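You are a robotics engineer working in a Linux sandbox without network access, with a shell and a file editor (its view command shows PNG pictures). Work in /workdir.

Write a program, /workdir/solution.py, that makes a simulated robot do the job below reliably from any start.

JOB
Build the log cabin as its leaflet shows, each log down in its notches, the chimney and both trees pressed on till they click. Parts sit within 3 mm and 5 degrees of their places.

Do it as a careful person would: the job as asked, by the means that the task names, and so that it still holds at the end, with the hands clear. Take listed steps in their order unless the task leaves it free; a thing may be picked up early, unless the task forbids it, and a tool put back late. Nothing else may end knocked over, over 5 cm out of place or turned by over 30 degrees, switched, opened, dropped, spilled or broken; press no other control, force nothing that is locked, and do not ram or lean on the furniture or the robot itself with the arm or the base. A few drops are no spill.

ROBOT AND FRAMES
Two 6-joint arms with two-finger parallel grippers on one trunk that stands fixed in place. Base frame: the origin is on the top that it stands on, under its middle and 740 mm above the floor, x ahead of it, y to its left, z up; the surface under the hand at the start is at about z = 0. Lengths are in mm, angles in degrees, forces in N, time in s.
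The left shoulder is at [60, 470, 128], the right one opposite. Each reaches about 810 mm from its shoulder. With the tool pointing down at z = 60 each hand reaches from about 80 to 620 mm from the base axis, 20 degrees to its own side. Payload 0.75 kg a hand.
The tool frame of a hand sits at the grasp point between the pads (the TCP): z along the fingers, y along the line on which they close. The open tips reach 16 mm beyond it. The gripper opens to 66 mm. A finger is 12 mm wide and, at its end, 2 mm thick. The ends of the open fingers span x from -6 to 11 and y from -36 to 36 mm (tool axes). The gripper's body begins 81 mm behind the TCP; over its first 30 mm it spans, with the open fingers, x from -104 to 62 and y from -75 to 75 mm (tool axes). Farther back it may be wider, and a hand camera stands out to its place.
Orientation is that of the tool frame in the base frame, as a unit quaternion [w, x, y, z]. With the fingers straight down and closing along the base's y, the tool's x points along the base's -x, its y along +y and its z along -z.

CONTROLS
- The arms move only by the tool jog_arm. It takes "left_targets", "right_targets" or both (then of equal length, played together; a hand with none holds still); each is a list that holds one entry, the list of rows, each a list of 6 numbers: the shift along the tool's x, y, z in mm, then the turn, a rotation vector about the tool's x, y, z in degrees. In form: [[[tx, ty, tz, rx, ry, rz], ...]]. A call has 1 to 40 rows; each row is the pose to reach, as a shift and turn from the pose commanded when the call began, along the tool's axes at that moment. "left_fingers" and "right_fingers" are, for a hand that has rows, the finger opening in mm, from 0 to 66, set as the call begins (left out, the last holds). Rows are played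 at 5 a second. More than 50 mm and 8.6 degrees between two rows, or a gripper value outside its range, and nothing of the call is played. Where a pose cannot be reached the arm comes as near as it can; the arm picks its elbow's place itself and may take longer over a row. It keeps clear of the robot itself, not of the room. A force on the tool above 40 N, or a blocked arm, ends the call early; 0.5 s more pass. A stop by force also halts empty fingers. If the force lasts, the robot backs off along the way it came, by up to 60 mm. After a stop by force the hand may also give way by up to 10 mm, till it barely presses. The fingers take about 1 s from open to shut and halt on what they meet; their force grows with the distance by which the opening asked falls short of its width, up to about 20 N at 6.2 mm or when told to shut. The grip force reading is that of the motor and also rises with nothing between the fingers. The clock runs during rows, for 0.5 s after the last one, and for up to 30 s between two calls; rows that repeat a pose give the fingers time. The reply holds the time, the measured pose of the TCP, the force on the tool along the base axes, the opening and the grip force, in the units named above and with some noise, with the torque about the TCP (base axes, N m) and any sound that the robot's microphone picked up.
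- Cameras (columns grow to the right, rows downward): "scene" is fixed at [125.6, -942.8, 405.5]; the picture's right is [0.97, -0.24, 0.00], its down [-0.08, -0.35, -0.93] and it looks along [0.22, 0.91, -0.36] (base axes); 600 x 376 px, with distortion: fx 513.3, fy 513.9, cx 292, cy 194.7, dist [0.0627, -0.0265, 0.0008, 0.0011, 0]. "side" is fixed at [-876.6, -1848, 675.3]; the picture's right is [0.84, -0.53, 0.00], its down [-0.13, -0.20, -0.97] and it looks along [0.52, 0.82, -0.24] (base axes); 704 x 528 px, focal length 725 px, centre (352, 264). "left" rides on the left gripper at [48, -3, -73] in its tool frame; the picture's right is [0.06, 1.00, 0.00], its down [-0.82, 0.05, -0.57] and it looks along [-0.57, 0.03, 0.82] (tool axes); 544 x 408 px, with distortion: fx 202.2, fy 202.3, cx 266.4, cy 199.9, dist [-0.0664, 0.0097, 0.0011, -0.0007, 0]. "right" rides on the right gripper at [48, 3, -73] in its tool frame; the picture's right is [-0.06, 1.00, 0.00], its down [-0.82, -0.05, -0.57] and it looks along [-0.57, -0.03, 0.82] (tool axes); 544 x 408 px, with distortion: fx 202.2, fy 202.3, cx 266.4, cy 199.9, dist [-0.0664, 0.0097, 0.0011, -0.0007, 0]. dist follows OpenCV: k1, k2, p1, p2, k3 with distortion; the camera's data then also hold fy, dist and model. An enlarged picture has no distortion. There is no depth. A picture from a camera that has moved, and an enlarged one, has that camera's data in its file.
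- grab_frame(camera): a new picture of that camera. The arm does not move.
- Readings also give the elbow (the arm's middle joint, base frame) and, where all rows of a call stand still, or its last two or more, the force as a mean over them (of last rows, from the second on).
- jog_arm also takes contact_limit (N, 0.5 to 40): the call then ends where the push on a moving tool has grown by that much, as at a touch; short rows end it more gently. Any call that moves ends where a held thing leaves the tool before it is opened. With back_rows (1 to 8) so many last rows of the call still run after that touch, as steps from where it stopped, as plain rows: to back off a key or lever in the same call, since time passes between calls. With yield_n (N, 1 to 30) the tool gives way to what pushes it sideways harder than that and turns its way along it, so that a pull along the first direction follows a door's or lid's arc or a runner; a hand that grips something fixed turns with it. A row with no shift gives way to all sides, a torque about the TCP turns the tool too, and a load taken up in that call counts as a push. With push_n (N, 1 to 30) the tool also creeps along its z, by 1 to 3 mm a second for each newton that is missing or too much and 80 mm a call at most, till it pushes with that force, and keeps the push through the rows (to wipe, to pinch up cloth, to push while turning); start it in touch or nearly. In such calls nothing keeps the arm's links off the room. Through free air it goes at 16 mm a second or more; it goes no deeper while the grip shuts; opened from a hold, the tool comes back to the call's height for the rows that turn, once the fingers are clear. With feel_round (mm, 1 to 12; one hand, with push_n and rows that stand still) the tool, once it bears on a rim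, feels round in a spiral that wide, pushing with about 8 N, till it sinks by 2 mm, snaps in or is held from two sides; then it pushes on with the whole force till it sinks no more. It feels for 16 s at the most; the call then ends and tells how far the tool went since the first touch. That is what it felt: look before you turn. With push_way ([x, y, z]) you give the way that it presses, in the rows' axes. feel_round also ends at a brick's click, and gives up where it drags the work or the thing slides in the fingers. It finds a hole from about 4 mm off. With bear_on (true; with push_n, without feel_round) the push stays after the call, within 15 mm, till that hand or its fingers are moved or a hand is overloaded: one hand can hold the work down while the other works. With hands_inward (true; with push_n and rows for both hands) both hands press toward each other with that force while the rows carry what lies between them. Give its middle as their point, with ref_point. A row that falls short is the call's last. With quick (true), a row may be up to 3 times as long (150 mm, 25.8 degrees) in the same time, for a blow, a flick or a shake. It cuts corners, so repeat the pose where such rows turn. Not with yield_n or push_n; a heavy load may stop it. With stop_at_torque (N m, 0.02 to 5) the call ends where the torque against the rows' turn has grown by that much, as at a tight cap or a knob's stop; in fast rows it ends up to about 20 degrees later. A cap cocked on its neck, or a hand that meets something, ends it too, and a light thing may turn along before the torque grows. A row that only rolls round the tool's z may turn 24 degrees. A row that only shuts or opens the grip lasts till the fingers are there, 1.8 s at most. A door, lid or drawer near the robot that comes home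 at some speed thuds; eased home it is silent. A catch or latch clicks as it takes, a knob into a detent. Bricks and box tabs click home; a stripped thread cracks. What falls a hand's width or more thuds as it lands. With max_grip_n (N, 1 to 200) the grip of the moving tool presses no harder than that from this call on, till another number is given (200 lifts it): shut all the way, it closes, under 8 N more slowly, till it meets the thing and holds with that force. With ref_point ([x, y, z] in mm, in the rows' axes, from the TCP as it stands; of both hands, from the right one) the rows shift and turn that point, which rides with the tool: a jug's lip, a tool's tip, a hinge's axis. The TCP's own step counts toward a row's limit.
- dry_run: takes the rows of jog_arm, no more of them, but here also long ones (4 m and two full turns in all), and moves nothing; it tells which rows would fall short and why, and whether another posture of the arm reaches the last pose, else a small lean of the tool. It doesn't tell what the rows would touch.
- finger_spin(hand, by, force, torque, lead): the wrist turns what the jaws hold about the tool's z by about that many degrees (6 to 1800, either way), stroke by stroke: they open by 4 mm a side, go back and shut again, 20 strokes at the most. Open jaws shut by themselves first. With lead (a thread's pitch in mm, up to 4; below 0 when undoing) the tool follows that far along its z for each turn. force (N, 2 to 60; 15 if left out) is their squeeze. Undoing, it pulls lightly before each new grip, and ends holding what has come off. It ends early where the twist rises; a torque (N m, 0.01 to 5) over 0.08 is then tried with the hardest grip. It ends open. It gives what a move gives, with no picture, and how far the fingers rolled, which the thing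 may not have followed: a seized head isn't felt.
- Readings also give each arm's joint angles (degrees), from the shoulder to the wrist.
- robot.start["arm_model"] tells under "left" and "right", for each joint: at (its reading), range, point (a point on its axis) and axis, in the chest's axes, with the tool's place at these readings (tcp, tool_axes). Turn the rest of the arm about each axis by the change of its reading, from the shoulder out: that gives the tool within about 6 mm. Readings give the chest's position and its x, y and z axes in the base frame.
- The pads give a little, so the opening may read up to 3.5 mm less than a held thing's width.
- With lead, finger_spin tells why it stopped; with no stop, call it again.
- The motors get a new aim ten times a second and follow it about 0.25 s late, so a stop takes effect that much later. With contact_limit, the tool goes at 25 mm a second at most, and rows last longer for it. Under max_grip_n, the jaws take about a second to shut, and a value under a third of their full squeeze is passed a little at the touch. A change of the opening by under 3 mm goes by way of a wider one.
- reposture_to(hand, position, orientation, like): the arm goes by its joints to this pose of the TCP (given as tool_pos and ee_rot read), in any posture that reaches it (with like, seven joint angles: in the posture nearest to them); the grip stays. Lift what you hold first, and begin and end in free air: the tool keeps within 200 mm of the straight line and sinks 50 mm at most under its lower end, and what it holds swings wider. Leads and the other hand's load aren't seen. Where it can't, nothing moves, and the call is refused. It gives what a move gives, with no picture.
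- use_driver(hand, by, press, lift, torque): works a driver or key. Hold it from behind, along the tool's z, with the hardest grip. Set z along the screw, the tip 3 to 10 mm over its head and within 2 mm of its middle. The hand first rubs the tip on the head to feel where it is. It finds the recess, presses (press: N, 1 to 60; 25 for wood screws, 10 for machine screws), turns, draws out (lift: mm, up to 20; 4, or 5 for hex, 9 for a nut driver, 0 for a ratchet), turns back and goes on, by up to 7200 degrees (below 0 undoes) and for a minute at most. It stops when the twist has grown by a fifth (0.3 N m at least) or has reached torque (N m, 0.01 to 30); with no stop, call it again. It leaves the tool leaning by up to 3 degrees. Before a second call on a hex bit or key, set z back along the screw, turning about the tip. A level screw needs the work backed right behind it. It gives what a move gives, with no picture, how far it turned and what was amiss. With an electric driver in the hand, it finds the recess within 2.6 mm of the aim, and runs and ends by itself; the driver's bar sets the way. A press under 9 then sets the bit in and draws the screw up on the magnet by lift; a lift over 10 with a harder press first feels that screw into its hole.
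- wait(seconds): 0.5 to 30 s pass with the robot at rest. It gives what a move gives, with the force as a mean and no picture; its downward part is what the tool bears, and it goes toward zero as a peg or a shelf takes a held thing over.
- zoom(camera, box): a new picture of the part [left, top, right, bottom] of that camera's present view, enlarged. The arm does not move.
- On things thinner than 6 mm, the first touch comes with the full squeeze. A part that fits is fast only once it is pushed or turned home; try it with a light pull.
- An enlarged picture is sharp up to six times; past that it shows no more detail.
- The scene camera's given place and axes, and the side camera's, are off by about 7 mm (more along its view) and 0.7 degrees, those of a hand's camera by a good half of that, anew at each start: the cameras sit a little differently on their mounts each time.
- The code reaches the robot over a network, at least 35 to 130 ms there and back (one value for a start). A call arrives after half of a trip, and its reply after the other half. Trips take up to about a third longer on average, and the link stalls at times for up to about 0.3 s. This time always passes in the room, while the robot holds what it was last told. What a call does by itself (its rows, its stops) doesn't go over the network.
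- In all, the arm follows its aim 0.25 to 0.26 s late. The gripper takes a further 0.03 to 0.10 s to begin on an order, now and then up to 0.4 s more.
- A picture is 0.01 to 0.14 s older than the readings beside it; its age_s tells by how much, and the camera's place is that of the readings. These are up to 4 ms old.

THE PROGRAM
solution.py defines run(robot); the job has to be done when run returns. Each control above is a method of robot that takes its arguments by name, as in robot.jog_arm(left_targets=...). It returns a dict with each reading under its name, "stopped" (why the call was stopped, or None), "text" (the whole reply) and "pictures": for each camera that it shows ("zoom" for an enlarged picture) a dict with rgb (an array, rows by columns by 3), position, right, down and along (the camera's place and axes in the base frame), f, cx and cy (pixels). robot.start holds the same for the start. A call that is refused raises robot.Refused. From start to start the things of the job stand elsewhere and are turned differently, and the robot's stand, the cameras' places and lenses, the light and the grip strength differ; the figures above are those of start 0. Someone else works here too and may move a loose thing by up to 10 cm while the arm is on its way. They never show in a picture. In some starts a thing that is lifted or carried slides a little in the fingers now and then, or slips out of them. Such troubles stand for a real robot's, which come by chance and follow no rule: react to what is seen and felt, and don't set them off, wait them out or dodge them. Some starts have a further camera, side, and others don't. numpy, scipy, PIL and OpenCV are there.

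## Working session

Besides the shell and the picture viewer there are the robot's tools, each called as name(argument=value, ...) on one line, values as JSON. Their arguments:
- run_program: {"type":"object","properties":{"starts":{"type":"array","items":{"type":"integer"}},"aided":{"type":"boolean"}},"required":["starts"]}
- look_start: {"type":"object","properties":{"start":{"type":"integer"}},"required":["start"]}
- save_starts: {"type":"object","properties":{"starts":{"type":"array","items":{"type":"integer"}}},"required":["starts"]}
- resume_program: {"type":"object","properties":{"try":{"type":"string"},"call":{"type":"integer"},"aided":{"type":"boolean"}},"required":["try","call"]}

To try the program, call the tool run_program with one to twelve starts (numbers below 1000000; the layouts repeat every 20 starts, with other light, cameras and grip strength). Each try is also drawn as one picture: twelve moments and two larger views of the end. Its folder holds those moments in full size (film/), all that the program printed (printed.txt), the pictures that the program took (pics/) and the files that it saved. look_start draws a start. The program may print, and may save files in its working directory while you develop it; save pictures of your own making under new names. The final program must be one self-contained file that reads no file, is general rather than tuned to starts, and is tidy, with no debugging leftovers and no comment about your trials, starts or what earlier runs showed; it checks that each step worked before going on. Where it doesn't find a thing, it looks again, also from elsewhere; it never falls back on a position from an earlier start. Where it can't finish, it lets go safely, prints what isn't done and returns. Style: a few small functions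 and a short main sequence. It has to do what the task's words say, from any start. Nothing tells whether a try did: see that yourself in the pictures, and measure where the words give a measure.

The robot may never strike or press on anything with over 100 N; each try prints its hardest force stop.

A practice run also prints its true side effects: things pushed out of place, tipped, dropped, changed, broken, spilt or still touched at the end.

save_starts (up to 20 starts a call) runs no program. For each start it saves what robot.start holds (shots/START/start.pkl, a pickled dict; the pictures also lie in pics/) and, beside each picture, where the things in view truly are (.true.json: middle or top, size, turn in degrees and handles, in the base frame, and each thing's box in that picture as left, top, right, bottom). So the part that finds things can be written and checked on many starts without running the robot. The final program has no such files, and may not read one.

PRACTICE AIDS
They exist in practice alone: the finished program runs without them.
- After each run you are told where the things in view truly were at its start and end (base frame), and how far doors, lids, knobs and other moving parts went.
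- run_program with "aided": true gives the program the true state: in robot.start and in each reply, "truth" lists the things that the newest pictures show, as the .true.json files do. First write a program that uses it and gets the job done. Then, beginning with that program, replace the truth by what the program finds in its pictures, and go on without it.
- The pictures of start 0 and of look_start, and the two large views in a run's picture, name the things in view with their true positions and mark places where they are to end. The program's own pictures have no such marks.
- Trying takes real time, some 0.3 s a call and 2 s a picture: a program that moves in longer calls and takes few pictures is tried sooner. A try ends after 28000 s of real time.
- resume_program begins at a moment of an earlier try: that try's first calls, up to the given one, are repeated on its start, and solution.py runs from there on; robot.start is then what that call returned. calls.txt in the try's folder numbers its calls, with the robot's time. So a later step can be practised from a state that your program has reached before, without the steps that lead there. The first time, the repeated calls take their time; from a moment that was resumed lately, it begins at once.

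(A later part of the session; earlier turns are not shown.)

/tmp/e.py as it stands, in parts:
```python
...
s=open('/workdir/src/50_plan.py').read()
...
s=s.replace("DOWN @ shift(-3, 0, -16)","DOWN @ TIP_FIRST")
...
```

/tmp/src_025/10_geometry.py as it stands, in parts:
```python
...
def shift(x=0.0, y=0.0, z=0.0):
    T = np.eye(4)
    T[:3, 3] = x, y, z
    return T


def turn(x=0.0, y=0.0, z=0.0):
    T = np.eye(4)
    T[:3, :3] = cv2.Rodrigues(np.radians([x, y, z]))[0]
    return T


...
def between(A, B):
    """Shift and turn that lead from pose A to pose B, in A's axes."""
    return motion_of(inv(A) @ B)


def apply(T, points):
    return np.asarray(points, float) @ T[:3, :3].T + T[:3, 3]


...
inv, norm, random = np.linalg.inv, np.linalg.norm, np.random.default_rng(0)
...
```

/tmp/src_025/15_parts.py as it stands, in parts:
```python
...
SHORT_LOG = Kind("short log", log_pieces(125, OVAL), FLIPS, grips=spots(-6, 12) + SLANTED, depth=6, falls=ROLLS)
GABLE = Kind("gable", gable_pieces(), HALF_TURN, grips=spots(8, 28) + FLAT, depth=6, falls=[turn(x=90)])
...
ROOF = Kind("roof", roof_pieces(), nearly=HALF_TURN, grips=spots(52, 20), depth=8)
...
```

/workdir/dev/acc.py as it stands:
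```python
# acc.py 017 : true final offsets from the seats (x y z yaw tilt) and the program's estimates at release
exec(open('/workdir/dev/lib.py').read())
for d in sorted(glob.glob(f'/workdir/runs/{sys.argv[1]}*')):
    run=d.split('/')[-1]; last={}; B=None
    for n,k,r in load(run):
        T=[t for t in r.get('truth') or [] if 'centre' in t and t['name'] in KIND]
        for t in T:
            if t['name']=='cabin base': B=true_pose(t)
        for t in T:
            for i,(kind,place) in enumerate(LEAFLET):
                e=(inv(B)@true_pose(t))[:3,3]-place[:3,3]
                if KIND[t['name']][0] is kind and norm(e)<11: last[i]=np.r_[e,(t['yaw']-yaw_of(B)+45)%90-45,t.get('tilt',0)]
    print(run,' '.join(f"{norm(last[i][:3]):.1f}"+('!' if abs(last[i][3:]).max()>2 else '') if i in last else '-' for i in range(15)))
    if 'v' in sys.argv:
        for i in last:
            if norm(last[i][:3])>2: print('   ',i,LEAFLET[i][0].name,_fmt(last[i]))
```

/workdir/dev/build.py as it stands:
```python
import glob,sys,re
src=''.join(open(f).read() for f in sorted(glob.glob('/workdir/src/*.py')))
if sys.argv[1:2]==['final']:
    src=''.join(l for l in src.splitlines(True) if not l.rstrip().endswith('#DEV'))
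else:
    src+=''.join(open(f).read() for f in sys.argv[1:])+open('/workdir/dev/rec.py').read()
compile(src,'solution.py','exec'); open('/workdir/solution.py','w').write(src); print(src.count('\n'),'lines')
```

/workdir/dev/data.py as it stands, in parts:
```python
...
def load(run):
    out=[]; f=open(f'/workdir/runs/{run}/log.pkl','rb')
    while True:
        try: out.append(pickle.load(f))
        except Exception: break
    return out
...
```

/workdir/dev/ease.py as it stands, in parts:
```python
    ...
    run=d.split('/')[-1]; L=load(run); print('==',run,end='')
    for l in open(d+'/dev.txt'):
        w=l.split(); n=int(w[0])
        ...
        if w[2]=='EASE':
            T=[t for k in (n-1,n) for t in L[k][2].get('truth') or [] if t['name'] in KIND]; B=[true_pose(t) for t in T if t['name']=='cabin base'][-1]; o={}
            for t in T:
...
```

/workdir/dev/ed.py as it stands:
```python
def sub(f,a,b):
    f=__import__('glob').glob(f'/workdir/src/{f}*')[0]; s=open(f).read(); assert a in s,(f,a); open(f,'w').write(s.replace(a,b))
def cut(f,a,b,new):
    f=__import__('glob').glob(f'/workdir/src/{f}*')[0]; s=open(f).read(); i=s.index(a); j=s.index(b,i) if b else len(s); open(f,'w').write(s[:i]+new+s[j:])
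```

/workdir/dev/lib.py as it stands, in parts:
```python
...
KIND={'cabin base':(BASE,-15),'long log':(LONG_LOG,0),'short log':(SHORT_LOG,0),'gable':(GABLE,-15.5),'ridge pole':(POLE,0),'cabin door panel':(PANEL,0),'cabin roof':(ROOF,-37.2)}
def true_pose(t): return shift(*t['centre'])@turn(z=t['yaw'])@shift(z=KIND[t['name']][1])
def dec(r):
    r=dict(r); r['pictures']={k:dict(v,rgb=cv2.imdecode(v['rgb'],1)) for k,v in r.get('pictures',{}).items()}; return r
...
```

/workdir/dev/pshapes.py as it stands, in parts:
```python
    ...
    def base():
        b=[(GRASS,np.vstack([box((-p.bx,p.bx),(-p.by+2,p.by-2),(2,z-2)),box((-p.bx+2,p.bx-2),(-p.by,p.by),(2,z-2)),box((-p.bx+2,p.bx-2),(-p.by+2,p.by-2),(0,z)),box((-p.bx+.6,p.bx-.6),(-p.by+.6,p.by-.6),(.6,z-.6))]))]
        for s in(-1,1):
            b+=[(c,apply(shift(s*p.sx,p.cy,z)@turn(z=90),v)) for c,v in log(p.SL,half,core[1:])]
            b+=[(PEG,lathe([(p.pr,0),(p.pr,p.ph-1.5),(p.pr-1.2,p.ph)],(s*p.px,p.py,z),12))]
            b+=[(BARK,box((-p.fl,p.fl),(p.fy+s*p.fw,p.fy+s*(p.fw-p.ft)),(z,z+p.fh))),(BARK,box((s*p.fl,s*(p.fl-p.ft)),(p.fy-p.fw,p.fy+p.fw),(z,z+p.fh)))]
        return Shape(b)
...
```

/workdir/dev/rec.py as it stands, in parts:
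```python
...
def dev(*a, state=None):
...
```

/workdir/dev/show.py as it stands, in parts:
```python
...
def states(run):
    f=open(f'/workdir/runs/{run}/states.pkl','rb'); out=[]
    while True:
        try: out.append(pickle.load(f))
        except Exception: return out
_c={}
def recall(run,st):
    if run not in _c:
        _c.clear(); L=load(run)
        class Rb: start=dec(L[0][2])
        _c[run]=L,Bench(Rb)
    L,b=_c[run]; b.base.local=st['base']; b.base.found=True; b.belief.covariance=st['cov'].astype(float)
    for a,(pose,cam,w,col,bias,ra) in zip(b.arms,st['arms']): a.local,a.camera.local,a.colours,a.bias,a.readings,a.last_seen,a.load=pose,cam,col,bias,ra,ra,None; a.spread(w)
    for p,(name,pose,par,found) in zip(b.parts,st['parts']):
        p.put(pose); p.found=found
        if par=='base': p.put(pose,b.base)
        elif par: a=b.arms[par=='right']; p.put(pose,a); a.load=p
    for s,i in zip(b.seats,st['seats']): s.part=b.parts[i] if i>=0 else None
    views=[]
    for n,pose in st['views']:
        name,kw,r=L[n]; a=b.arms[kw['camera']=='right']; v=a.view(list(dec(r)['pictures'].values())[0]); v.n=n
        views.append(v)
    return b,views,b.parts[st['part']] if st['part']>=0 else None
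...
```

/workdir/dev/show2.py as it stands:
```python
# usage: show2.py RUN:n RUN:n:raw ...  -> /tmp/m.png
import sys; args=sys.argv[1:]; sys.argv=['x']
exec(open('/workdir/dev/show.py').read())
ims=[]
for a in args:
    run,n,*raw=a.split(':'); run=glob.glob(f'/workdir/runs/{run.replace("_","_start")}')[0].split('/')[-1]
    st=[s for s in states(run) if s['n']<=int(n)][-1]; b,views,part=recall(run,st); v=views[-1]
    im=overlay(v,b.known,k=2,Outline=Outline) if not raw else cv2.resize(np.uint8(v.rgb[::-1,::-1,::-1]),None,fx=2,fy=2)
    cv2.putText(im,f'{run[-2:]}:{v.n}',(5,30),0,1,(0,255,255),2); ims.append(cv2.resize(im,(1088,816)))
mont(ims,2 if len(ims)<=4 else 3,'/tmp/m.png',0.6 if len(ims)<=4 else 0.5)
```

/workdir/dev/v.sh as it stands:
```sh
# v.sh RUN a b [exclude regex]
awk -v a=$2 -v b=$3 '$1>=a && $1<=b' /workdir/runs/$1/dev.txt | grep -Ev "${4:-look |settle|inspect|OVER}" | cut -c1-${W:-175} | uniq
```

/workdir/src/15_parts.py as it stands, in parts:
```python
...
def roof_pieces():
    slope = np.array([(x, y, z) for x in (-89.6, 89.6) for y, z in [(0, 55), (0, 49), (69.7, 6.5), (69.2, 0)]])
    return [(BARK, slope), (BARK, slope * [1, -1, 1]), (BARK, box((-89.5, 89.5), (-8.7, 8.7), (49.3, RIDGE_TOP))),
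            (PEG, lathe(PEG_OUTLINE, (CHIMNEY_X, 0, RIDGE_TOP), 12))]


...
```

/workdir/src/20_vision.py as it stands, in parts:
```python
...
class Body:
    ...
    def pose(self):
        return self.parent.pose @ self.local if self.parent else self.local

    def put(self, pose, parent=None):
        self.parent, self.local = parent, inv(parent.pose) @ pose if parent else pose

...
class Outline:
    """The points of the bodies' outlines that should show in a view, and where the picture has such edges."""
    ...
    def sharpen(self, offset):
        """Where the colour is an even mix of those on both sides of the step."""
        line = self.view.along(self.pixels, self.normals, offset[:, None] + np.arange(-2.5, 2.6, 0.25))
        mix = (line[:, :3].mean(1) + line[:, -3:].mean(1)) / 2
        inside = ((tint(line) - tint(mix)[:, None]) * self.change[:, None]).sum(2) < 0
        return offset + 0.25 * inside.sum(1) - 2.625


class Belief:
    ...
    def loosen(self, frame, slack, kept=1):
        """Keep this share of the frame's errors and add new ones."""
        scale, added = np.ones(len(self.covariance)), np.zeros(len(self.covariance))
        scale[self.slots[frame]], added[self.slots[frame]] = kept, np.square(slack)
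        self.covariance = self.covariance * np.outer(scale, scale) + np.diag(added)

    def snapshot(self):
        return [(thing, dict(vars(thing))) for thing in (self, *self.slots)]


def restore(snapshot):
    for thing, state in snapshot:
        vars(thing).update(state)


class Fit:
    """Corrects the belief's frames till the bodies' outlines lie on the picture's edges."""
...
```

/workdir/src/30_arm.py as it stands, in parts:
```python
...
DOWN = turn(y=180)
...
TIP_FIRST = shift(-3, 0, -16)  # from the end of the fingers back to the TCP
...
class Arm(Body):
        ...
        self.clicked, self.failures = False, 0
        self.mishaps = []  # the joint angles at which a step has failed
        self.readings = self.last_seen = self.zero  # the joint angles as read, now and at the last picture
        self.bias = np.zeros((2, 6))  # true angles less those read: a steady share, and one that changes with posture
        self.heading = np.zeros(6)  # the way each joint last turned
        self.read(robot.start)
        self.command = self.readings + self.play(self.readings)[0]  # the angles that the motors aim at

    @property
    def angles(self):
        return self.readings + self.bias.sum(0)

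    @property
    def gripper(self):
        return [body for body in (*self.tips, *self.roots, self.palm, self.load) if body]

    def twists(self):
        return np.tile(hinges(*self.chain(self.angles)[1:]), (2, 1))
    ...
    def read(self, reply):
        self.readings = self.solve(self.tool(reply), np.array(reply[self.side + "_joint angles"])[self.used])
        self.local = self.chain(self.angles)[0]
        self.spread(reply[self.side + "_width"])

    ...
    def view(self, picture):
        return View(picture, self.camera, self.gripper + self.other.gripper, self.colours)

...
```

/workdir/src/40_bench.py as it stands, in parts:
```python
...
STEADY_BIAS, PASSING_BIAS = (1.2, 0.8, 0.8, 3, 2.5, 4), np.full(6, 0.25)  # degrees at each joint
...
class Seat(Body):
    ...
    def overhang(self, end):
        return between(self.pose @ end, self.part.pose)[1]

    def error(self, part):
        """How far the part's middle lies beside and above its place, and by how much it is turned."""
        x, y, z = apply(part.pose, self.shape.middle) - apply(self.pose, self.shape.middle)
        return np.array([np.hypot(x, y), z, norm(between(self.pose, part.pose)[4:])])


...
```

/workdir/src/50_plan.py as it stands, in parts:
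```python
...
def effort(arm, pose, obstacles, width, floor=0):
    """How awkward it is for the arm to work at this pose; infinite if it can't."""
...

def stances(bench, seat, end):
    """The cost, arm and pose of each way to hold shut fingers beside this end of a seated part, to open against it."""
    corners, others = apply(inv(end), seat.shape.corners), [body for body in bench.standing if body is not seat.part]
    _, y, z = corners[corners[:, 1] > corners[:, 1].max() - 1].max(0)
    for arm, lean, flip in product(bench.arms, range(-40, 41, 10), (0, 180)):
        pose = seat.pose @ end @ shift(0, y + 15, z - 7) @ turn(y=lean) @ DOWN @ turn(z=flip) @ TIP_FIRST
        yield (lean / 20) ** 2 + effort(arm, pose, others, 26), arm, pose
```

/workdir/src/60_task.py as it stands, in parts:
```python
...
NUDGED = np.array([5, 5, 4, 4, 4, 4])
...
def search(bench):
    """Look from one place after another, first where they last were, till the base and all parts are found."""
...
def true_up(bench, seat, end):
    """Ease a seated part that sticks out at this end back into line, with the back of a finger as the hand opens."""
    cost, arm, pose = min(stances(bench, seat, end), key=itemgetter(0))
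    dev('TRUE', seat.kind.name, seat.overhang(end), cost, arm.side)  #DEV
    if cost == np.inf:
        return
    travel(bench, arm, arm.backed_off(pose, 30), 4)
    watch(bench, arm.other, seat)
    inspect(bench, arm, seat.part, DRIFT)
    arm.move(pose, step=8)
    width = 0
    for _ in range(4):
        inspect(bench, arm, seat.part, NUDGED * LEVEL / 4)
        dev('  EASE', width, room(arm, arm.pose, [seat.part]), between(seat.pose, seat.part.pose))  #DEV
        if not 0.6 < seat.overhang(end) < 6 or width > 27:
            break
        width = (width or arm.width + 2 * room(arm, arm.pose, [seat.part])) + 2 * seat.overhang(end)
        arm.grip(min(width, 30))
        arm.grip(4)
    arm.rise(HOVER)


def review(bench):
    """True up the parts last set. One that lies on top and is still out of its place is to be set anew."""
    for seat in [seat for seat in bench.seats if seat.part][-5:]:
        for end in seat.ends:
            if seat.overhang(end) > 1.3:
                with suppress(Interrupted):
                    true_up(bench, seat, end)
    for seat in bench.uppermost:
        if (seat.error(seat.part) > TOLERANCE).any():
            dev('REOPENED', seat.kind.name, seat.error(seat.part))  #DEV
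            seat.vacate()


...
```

```bash
cd /workdir; W=150 bash dev/v.sh 027_start19 296 329 "settle|travel|guess|GRIPPED"; OMP_NUM_THREADS=1 python3 dev/show2.py 027_19:316 027_19:317 027_19:328 027_19:329 && echo ok
```

```text
 299  384 look right [-.04 .01 -.12 .01 .00 -.01] base 0.88 1273 all 0.86 2308 surprise 2 long log:0.41
 300  384 look left [-.07 -.09 -.05 .02 -.02 .04] base 0.94 541 all 0.88 1526 surprise 3 roof:0.17
 300  384 inspect [.07 -.00 .24 .13 .14 -.00] True
 300  384 OVER [-.82 -.87 -.25 .21 .15 -.34]
 303  388 look right [-.05 .18 -.22 -.03 -.00 .00] base 0.93 1297 all 0.90 2319 surprise 3 long log:0.44
 304  388 look left [.00 .17 -.11 .02 -.04 -.02] base 0.93 575 all 0.89 1561 surprise 3 roof:0.27
 304  388 inspect [-.11 -.01 -.10 .11 -.23 .00] True
 304  388 OVER [-.29 .14 -1.38 .24 -.20 .19]
 306  390 look right [-.09 .05 -.22 -.01 -.00 -.00] base 0.96 1344 all 0.92 2370 surprise 4 long log:0.44
 307  390 look left [.10 .01 .06 .06 -.01 -.01] base 0.96 613 all 0.86 1701 surprise 4 long log:0.00 roof:0.29
 307  390 inspect [-.64 .13 -.00 .22 -.39 -.01] True
 307  390 DOWN [-.68 .47 .79 .43 -.60 .27] False
 310  394 look right [-.01 .04 -.15 .00 .01 -.01] base 0.94 1345 all 0.88 2491 surprise 4 long log:0.41
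 311  394 look left [.19 .29 -.44 -.03 -.03 -.02] base 0.88 717 all 0.89 2160 surprise 6 roof:0.54
 311  394 inspect [.06 -.04 -.53 .12 -.23 .03] True
 311  394 PLACED long log [-1.91 .44 .25 .55 -.82 .30]
 311  394 TRUE long log 1.91 0.25 left
 313  400 look right [-.07 -.04 -.14 .01 .01 .00] base 0.91 1349 all 0.87 2609 surprise 3 long log:0.54
 314  400 look left [.18 -.58 .66 -.01 -.10 .15] base 0.98 785 all 0.95 2402 surprise 8
 314  400 inspect [-.23 -.17 .02 .10 .02 -.22] True
 316  402 look right [-.02 .04 -.13 .00 .01 -.01] base 0.93 1348 all 0.89 2576 surprise 3 long log:0.56
 317  402 look left [.04 -.13 .45 -.00 -.05 -.01] base 0.99 879 all 0.96 2113 surprise 4
 317  402 inspect [-.56 .23 .01 .00 -.02 -.04] True
 317  402   EASE 0 4.94 [-2.7 .50 .27 .66 -.83 .05]
 320  405 look right [-.05 -.00 -.11 .01 .01 .01] base 0.93 1349 all 0.89 2562 surprise 3
 321  405 look left [-.09 -.09 -.19 .05 -.06 .01] base 0.99 874 all 0.98 2086 surprise 3
 321  405 inspect [.18 -.02 .02 -.12 -.01 .04] True
 321  405   EASE 20.10 4.60 [-2.53 .48 .30 .54 -.84 .08]
 324  407 look right [-.08 .10 -.15 -.01 .00 -.01] base 0.92 1349 all 0.87 2567 surprise 19 long log:0.55
 325  407 look left [-.02 .03 .18 -.02 -.02 .01] base 1.00 882 all 0.97 2067 surprise 4
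 325  407 inspect [1.42 .36 -.08 -.01 -.03 .20] True
 325  407   EASE 25.16 6.43 [-1.11 .84 .24 .53 -.88 .28]
 328  410 look right [-.01 .04 -.07 .00 .01 -.00] base 0.91 1347 all 0.88 2550 surprise 21
 329  410 look left [.19 -.07 .28 -.03 .03 .03] base 1.00 868 all 0.97 2029 surprise 5
 329  410 inspect [-.06 .40 -.03 .04 -.05 -.27] True
 329  410   EASE 27.37 6.59 [-1.17 1.24 .22 .57 -.92 .01]
ok
```

View /tmp/m.png

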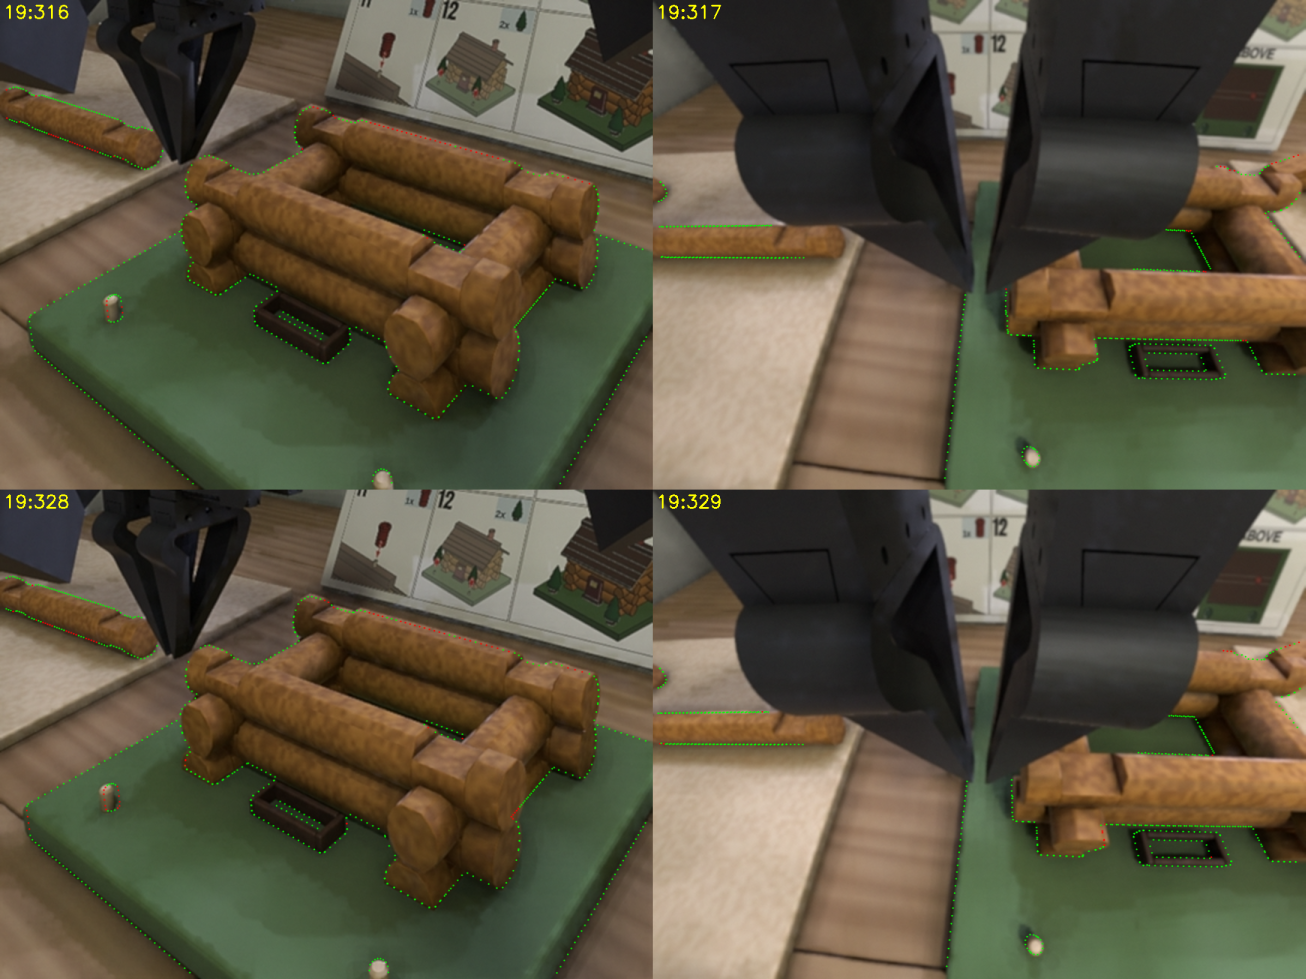

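```bash
cd /workdir; cat > /tmp/t.py <<'E'
import sys,re; A=sys.argv[1:]; sys.argv=['x']
exec(open('/workdir/dev/show.py').read())
R=[]
for d in sorted(sum([glob.glob(f'/workdir/runs/{a}') for a in A[1:]],[])):
    run=d.split('/')[-1]; S=states(run)
    for l in open(d+'/dev.txt'):
        w=l.split(); n=int(w[0])
        if w[2]=='PLACED' and w[3] not in('tree','chimney'):
            st=[s for s in S if s['n']<=n][-1]; b,views,_=recall(run,st); L=_c[run][0]
            i=max(j for j,s in enumerate(b.seats) if s.part); seat=b.seats[i]; part=seat.part
            views=[b.arms[L[k][1]['camera']=='right'].view(list(dec(L[k][2])['pictures'].values())[0]) for k in (n-1,n)]
            T=[t for k in (n-1,n) for t in L[k][2].get('truth') or [] if t['name'] in KIND]; B=[true_pose(t) for t in T if t['name']=='cabin base'][-1]
            tr=min(((inv(B@seat.local)@true_pose(t))[:3,3] for t in T if KIND[t['name']][0] is seat.kind),key=norm)
            row=[i,int(run[-2:]),*tr[:2],*between(seat.pose,part.pose)]; snap=b.belief.snapshot()
            for sz in (0.1,0.6):
                part.put(seat.pose@shift(z=.7*(i in(10,11,12,14))),b.base); b.belief.loosen(part,(2,1.2,sz,.1,.1,.7),0)
                for v in views: Fit(v,b.known,b.belief)
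                row+=[*between(seat.pose,part.pose)[:3]]; restore(snap)
            R.append(row)
np.save(A[0],R)
E
export OMP_NUM_THREADS=1; (python3 /tmp/t.py /tmp/a.npy '026_start1[4-8]' '027*' & python3 /tmp/t.py /tmp/b.npy '026_start[2-5]*' 026_start19; wait); python3 - <<'E'
import numpy as np
np.set_printoptions(precision=2,suppress=True,linewidth=200)
R=np.vstack([np.load('/tmp/a.npy'),np.load('/tmp/b.npy')])
for i in range(15):
    r=R[R[:,0]==i]; e=np.hstack([r[:,k:k+2]-r[:,2:4] for k in(4,10,13)])
    print(i,'z',r[:,[6,15]].mean(0),'mean',e.mean(0),'sd',e.std(0),'max',abs(e).max(0).round(1))
e=np.hstack([R[:,k:k+2]-R[:,2:4] for k in(4,10,13)]); print(np.sqrt((e**2).mean(0)), 'truth rms',np.sqrt((R[:,2:4]**2).mean(0)))
E
```

```text
0 z [0.21 0.15] mean [0.34 0.41 0.3  0.5  0.33 0.46] sd [0.51 0.4  0.5  0.39 0.51 0.4 ] max [1.3 1.1 1.2 1.2 1.3 1.2]
1 z [0.11 0.07] mean [ 0.23 -0.15  0.23 -0.15  0.24 -0.17] sd [0.44 0.45 0.44 0.44 0.47 0.46] max [0.8 0.9 0.9 0.9 0.9 0.9]
2 z [-0.04 -0.18] mean [ 0.04  0.28 -0.01  0.21  0.02  0.25] sd [0.44 0.37 0.4  0.36 0.42 0.36] max [0.9 0.9 0.9 0.9 0.9 0.8]
3 z [0.53 0.32] mean [-0.45 -0.11 -0.28 -0.01 -0.4  -0.08] sd [0.4  0.45 0.48 0.45 0.44 0.45] max [1.5 1.  1.5 1.1 1.5 1.1]
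4 z [ 0.21 -0.21] mean [0.27 0.28 0.32 0.21 0.26 0.26] sd [0.7  0.44 0.73 0.45 0.7  0.44] max [1.5 1.3 1.6 1.1 1.5 1.3]
5 z [0.3  0.18] mean [-1.1   0.51 -0.88  0.65 -0.85  0.52] sd [1.02 0.46 0.66 0.41 0.6  0.4 ] max [3.2 1.4 2.4 1.4 2.4 1.3]
6 z [0.35 0.21] mean [-0.06  0.05  0.02  0.15 -0.04  0.08] sd [0.44 0.47 0.45 0.46 0.48 0.49] max [0.9 1.  1.  1.  0.9 1. ]
7 z [1.24 0.37] mean [-0.   -0.33  0.02 -0.13 -0.13 -0.27] sd [0.58 0.46 0.45 0.54 0.49 0.57] max [1.1 1.  0.8 1.1 1.1 1.2]
8 z [0.33 0.22] mean [ 0.22 -0.16  0.13 -0.06  0.19 -0.13] sd [0.71 0.41 0.77 0.44 0.74 0.42] max [1.4 0.9 1.4 0.7 1.4 0.8]
9 z [0.77 0.2 ] mean [-0.89  0.17 -0.41 -0.02 -0.37 -0.04] sd [1.   0.87 0.46 0.66 0.62 0.7 ] max [2.5 1.6 1.4 1.4 2.1 1.5]
10 z [0.79 0.69] mean [ 0.06 -0.2   0.09 -0.12  0.09 -0.12] sd [0.67 0.41 0.64 0.38 0.66 0.39] max [1.1 0.9 1.  0.8 1.1 0.8]
11 z [0.78 0.77] mean [-0.03 -0.17 -0.05 -0.04 -0.1  -0.  ] sd [0.85 0.54 0.82 0.47 0.88 0.47] max [2.2 0.9 1.8 0.9 1.9 1.1]
12 z [0.43 0.45] mean [ 0.05 -0.02  0.04 -0.12  0.15 -0.  ] sd [0.38 0.63 0.31 0.58 0.29 0.61] max [0.8 1.  0.6 1.1 0.6 1. ]
13 z [-0.28 -0.29] mean [ 0.1   0.01  0.   -0.22  0.08 -0.03] sd [0.5  0.59 0.43 0.52 0.47 0.55] max [0.8 1.2 0.8 0.9 0.8 0.9]
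14 z [0.7  0.57] mean [-0.79 -1.15 -0.82 -1.24 -0.76 -1.15] sd [0.5  0.54 0.48 0.54 0.49 0.54] max [1.3 2.1 1.3 2.1 1.3 2. ]
[0.79 0.64 0.66 0.63 0.67 0.62] truth rms [0.84 0.76]
```

```bash
cd /workdir; cat > /tmp/t.py <<'E'
import sys,re,collections; A=sys.argv[1:]; sys.argv=['x']
exec(open('/workdir/dev/show.py').read())
R=collections.defaultdict(list)
for d in sorted(glob.glob('/workdir/runs/02[67]*')):
    run=d.split('/')[-1]; S=states(run)
    for l in open(d+'/dev.txt'):
        w=l.split(); n=int(w[0])
        if w[2]=='PLACED' and w[3] in('roof','long'):
            st=[s for s in S if s['n']<=n][-1]; b,views,_=recall(run,st); L=_c[run][0]
            i=max(j for j,s in enumerate(b.seats) if s.part); seat=b.seats[i]; part=seat.part
            if i not in(5,14): continue
            views=[b.arms[L[k][1]['camera']=='right'].view(list(dec(L[k][2])['pictures'].values())[0]) for k in (n-1,n)]
            T=[t for k in (n-1,n) for t in L[k][2].get('truth') or [] if t['name'] in KIND]; B=[true_pose(t) for t in T if t['name']=='cabin base'][-1]
            for s in b.seats[:i+1]:
                tr=min(((inv(B@s.local)@true_pose(t))[:3,3] for t in T if KIND[t['name']][0] is s.kind),key=norm,default=np.zeros(3))
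                if norm(tr)<6: s.part.put(s.pose@shift(*tr[:2]),b.base)
            for j,v in enumerate(views):
                o=Outline(v,[part],b.known)
                if not len(o.points): continue
                off,sc=o.search(np.full(len(o.points),7.)); e=o.sharpen(off[:,0])/norm(o.gradient,axis=1); P=apply(inv(part.pose),o.points)
                for p,x,s in zip(P,e,sc[:,0]):
                    if s>.5:
                        if i==14: key=('end%+d'%np.sign(p[0]), 'y%+d'%(np.sign(p[1])*(abs(p[1])>10))) if abs(p[0])>89 else ('edge',round(p[1]/8)*8,round(p[2]/3)*3)
                        else: key=('end%+d'%np.sign(p[0]),round(p[1]/9),round(p[2]/9)) if abs(p[0])>84.9 else ('edge',round(p[1]/9),round(p[2]/9))
                        R[i,j,*key].append(x)
print([(t['name'],t['size']) for t in T if 'roof' in t['name']][:1])
for k in sorted(R,key=str):
    if len(R[k])>(60 if k[0]==14 else 10): print(k,len(R[k]),np.percentile(R[k],[25,50,75]).round(2))
E
OMP_NUM_THREADS=1 python3 /tmp/t.py
```

```text
[('cabin roof', [180.0, 140.0, 74.0])]
(14, 0, 'edge', -72, 0) 718 [-0.19  0.07  0.44]
(14, 0, 'edge', 8, 63) 109 [-0.09  0.22  0.27]
(14, 0, 'edge', 8, 66) 454 [-0.09  0.09  0.25]
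(14, 0, 'end+1', 'y+0') 155 [-0.26  0.09  0.28]
(14, 0, 'end+1', 'y-1') 259 [-0.08  0.26  0.69]
(14, 0, 'end-1', 'y+0') 85 [0.07 0.36 0.95]
(14, 0, 'end-1', 'y+1') 331 [0.08 0.5  0.96]
(14, 0, 'end-1', 'y-1') 244 [0.14 0.56 1.1 ]
(14, 1, 'edge', -72, 6) 448 [0.74 1.08 1.57]
(14, 1, 'edge', -8, 66) 88 [0.78 1.45 1.81]
(14, 1, 'edge', 0, 72) 65 [-0.87  0.2   1.  ]
(14, 1, 'edge', 72, 6) 262 [-0.77 -0.35 -0.07]
(14, 1, 'edge', 8, 66) 90 [-1.38 -1.06 -0.54]
(14, 1, 'end-1', 'y+0') 80 [0.57 0.8  1.02]
(14, 1, 'end-1', 'y+1') 278 [0.13 0.41 0.89]
(14, 1, 'end-1', 'y-1') 263 [0.91 1.47 1.82]
(5, 0, 'edge', 0, 1) 162 [0.64 1.07 1.32]
(5, 0, 'edge', 1, 1) 134 [-0.17  0.61  0.93]
(5, 0, 'end-1', -1, -1) 39 [-0.07  0.34  0.84]
(5, 0, 'end-1', -1, 0) 67 [0.36 0.66 1.06]
(5, 0, 'end-1', -1, 1) 29 [0.67 1.13 1.44]
(5, 0, 'end-1', 0, 1) 34 [-0.23 -0.    0.54]
(5, 1, 'edge', -1, 0) 660 [-0.33  0.1   0.44]
(5, 1, 'edge', 1, 0) 838 [0.37 0.89 1.35]
(5, 1, 'end+1', -1, 0) 39 [-1.32 -0.74 -0.11]
(5, 1, 'end+1', -1, 1) 44 [-0.53  0.1   0.51]
(5, 1, 'end+1', 0, 1) 34 [-0.25  0.1   0.53]
(5, 1, 'end+1', 1, 0) 29 [-3.36 -0.11  0.57]
(5, 1, 'end+1', 1, 1) 38 [-0.05  0.31  0.79]
```

```bash
cd /workdir; cp /tmp/t.py /tmp/t3.py; python3 - <<'E'
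s=open('/tmp/t3.py').read()
s=s.replace("in('roof','long')","in('short','long','gable')").replace("            if i not in(5,14): continue\n","")
i=s.index("                for p,x,s in zip"); j=s.index("print([")
s=s[:i]+'''                for p,x,s,ch,g in zip(P,e,sc[:,0],o.change,norm(o.gradient,axis=1)):
                    if s>.5:
                        half=part.shape.corners[:,0].max(); bg='table' if abs(ch[0]+3.5)<1e-3 else 'grass' if ch[0]<-9 else 'other'
                        key=('end',) if abs(p[0])>half-.1 else ('slope',) if p[2]>5 and i>9 else ('edge',round(abs(p[1]),1),round(p[2],1))
                        R['gable' if i>9 else 'log',j,bg,*key].append((x,g))
print({t['name']:t['size'] for t in T})
for k in sorted(R,key=str):
    r=np.array(R[k])
    if len(r)>150: print(*k,len(r),np.percentile(r[:,0],[25,50,75]).round(2),'px/mm',r[:,1].mean().round(1))
'''
open('/tmp/t3.py','w').write(s)
E
OMP_NUM_THREADS=1 python3 /tmp/t3.py
```

```text
{'cabin base': [220.0, 200.0, 30.0], 'long log': [170.0, 22.0, 24.0], 'short log': [125.0, 22.0, 24.0], 'gable': [125.0, 22.0, 55.0], 'ridge pole': [158.0, 14.0, 14.0], 'cabin door panel': [34.0, 8.0, 52.0], 'cabin roof': [180.0, 140.0, 74.0]}
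gable 0 table end 358 [-0.45 -0.05  0.33] px/mm 2.2
gable 0 table slope 1410 [0.16 0.6  0.97] px/mm 2.2
gable 1 grass edge 11.0 0.0 519 [-0.23  0.37  0.85] px/mm 1.6
gable 1 grass end 319 [-0.51 -0.07  0.81] px/mm 2.0
gable 1 grass slope 367 [0.17 0.42 0.77] px/mm 1.8
log 0 grass edge 4.2 -12.0 689 [-0.7  -0.55 -0.06] px/mm 2.1
log 0 grass edge 4.2 12.0 496 [0.06 0.39 0.8 ] px/mm 2.2
log 0 grass edge 9.4 6.0 241 [0.06 0.33 0.53] px/mm 2.1
log 0 grass end 827 [-0.05  0.35  0.64] px/mm 2.3
log 0 table edge 4.2 12.0 1767 [-0.55  0.15  0.67] px/mm 2.0
log 0 table edge 9.4 6.0 383 [-0.3   0.07  0.51] px/mm 2.0
log 0 table edge 9.5 6.0 223 [-0.3   0.06  0.3 ] px/mm 2.1
log 0 table end 2237 [-0.31  0.07  0.52] px/mm 2.0
log 1 grass edge 11.0 0.0 11666 [-0.09  0.38  0.9 ] px/mm 1.7
log 1 grass edge 9.3 6.6 280 [0.29 0.56 1.07] px/mm 1.7
log 1 grass edge 9.4 6.0 266 [0.35 0.73 1.2 ] px/mm 1.6
log 1 grass end 923 [-0.1   0.24  0.6 ] px/mm 1.9
log 1 other edge 11.0 0.0 202 [-0.23  0.24  0.87] px/mm 1.7
log 1 table edge 11.0 0.0 1350 [-1.38 -0.52  0.11] px/mm 1.2
log 1 table end 1469 [-0.71 -0.1   0.49] px/mm 1.2
```

```bash
cd /workdir; export OMP_NUM_THREADS=1; for r in 018_start0 018_start28 018_start29 018_start30 019_start32 019_start35; do python3 dev/acc.py $r v | tr '\n' ' ' | sed 's/  */ /g; s/ \.00\]/]/g' | cut -c1-12,70-420; echo; done
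```

```text
018_start0 04 8 long log [.79 1.91 -.30 .00] 9 long log [1.57 2.58 -.30 .00] 10 gable [1.38 1.99 .20 -1] 11 gable [-.01 2.39 .20 .00] 12 ridge pole [-.31 2.09 .00 .00] 14 roof [.68 2.19 .50 .00] 

018_start28 .2 7 short log [.28 2.34 -.40 .00] 8 long log [-1.24 2.62 -.30 .00] 9 long log [-.69 2.38 -.30 .00] 11 gable [-1.71 2.16 .20 .00] 12 ridge pole [-.92 2 .00 1] 14 roof [.07 2.09 .50 .00] 

018_start29 .1 7 short log [-.38 2.04 -.40 1] 8 long log [-1.05 2.49 -.30 .00] 9 long log [.26 2.5 -.30 1] 11 gable [-1.38 2.03 .20 1] 14 roof [-.38 2 .50 1] 

018_start30 .2 7 short log [.92 2.22 -.40 .00] 8 long log [-.14 2.57 -.30 .00] 9 long log [.79 2.52 -.30 .00] 10 gable [1.77 1.98 .20 1] 11 gable [.87 3.22 .20 1] 12 ridge pole [.85 2.07 .00 1] 14 roof [.79 3.07 .50 1] 

019_start32 .7 11 gable [-1.2 1.96 .20 .00] 14 roof [1.77 1.95 .50 .00] 

019_start35 .5 14 roof [2.15 1.27 .50 .00] 
```

```bash
cd /workdir; cat > /tmp/e.py <<'E'
exec(open('/workdir/dev/ed.py').read())
cut('40','''    @property
    def ends(self)''','''    def error(self, part):''','''    def overhang(self, side):
        """How far its part sticks out toward the back (side 1) or the front (side -1) of the base."""
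        return side * ((inv(self.parent.pose) @ self.part.pose) - self.local)[1, 3]

''')
cut('50','def stances(',None,'''def stances(bench, seat, side):
    """The cost, arm and pose of each way to hold shut fingers on this side of a seated part, to open against it."""
    corners, others = apply(seat.local, seat.shape.corners) * [1, side, 1], set(bench.standing) - {seat.part}
    _, y, z = corners[corners[:, 1] > corners[:, 1].max() - 1].max(0)
    spot = bench.base.pose @ shift(seat.local[0, 3], side * (y + 15), z - 7)
    for arm, lean, flip in product(bench.arms, range(-40, 41, 10), (0, 180)):
        pose = spot @ turn(y=lean) @ DOWN @ turn(z=flip) @ TIP_FIRST
        yield (lean / 20) ** 2 + effort(arm, pose, others, 26), arm, pose
''')
sub('60','seat.overhang(end)','seat.overhang(side)')
sub('60','seat, end)','seat, side)')
sub('60','sticks out at this end','sticks out on this side')
cut('60','''    for seat in [seat for seat in bench.seats if seat.part][-5:]''','''    for seat in bench.uppermost:''','''    for seat, side in product([seat for seat in bench.seats if seat.part][-4:], (1, -1)):
        if seat.kind in (SHORT_LOG, GABLE, ROOF) and seat.overhang(side) > 1.3:
            with suppress(Interrupted):
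                true_up(bench, seat, side)
''')
sub('60','True up the parts last set.','True up the walls where they lean to the front or back.')
sub('60','One that lies on top and is still out of its place is to be set anew.','A part on top that is out of place is set anew.')
sub('15','(-89.6, 89.6) for y, z in [(0, 55), (0, 49), (69.7, 6.5), (69.2, 0)]','(-90, 90) for y, z in [(0, 55), (0, 49), (70, 6.5), (69.5, 0)]')
sub('15','(-89.5, 89.5)','(-90, 90)')
E
python3 /tmp/e.py; cat > /tmp/t.py <<'E'
# replay the looks of the roof step with the present model
import sys,re; A=sys.argv[1:]; sys.argv=['x']
exec(open('/workdir/dev/show.py').read())
R=[]
for d in sorted(glob.glob('/workdir/runs/02[67]*')):
    run=d.split('/')[-1]; S=states(run)
    for l in open(d+'/dev.txt'):
        w=l.split(); n=int(w[0])
        if w[2]=='PLACED' and w[3]=='roof':
            st=[s for s in S if s['n']<=n][-1]; b,views,_=recall(run,st); L=_c[run][0]
            seat=b.seats[14]; part=seat.part
            views=[b.arms[L[k][1]['camera']=='right'].view(list(dec(L[k][2])['pictures'].values())[0]) for k in (n-1,n)]
            T=[t for k in (n-1,n) for t in L[k][2].get('truth') or [] if t['name'] in KIND]; B=[true_pose(t) for t in T if t['name']=='cabin base'][-1]
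            tr=min(((inv(B@seat.local)@true_pose(t))[:3,3] for t in T if KIND[t['name']][0] is seat.kind),key=norm)
            row=[*between(seat.pose,part.pose)[:3]-tr]
            for _ in range(4):
                b.belief.loosen(part,NUDGED/3,0)
                for a in b.arms: b.belief.loosen(a,np.kron([0,.5],PASSING_BIAS))
                for v in views: Fit(v,b.known,b.belief)
            R.append(row+[*between(seat.pose,part.pose)[:3]-tr])
print(np.mean(R,0).round(2),np.std(R,0).round(2))
E
OMP_NUM_THREADS=1 python3 /tmp/t.py
```

```text
[-0.79 -1.15  0.2  -0.42 -0.54  0.06] [0.5  0.54 0.17 0.47 0.49 0.11]
```

```bash
cd /workdir; python3 dev/build.py
```

```text
1709 lines
```

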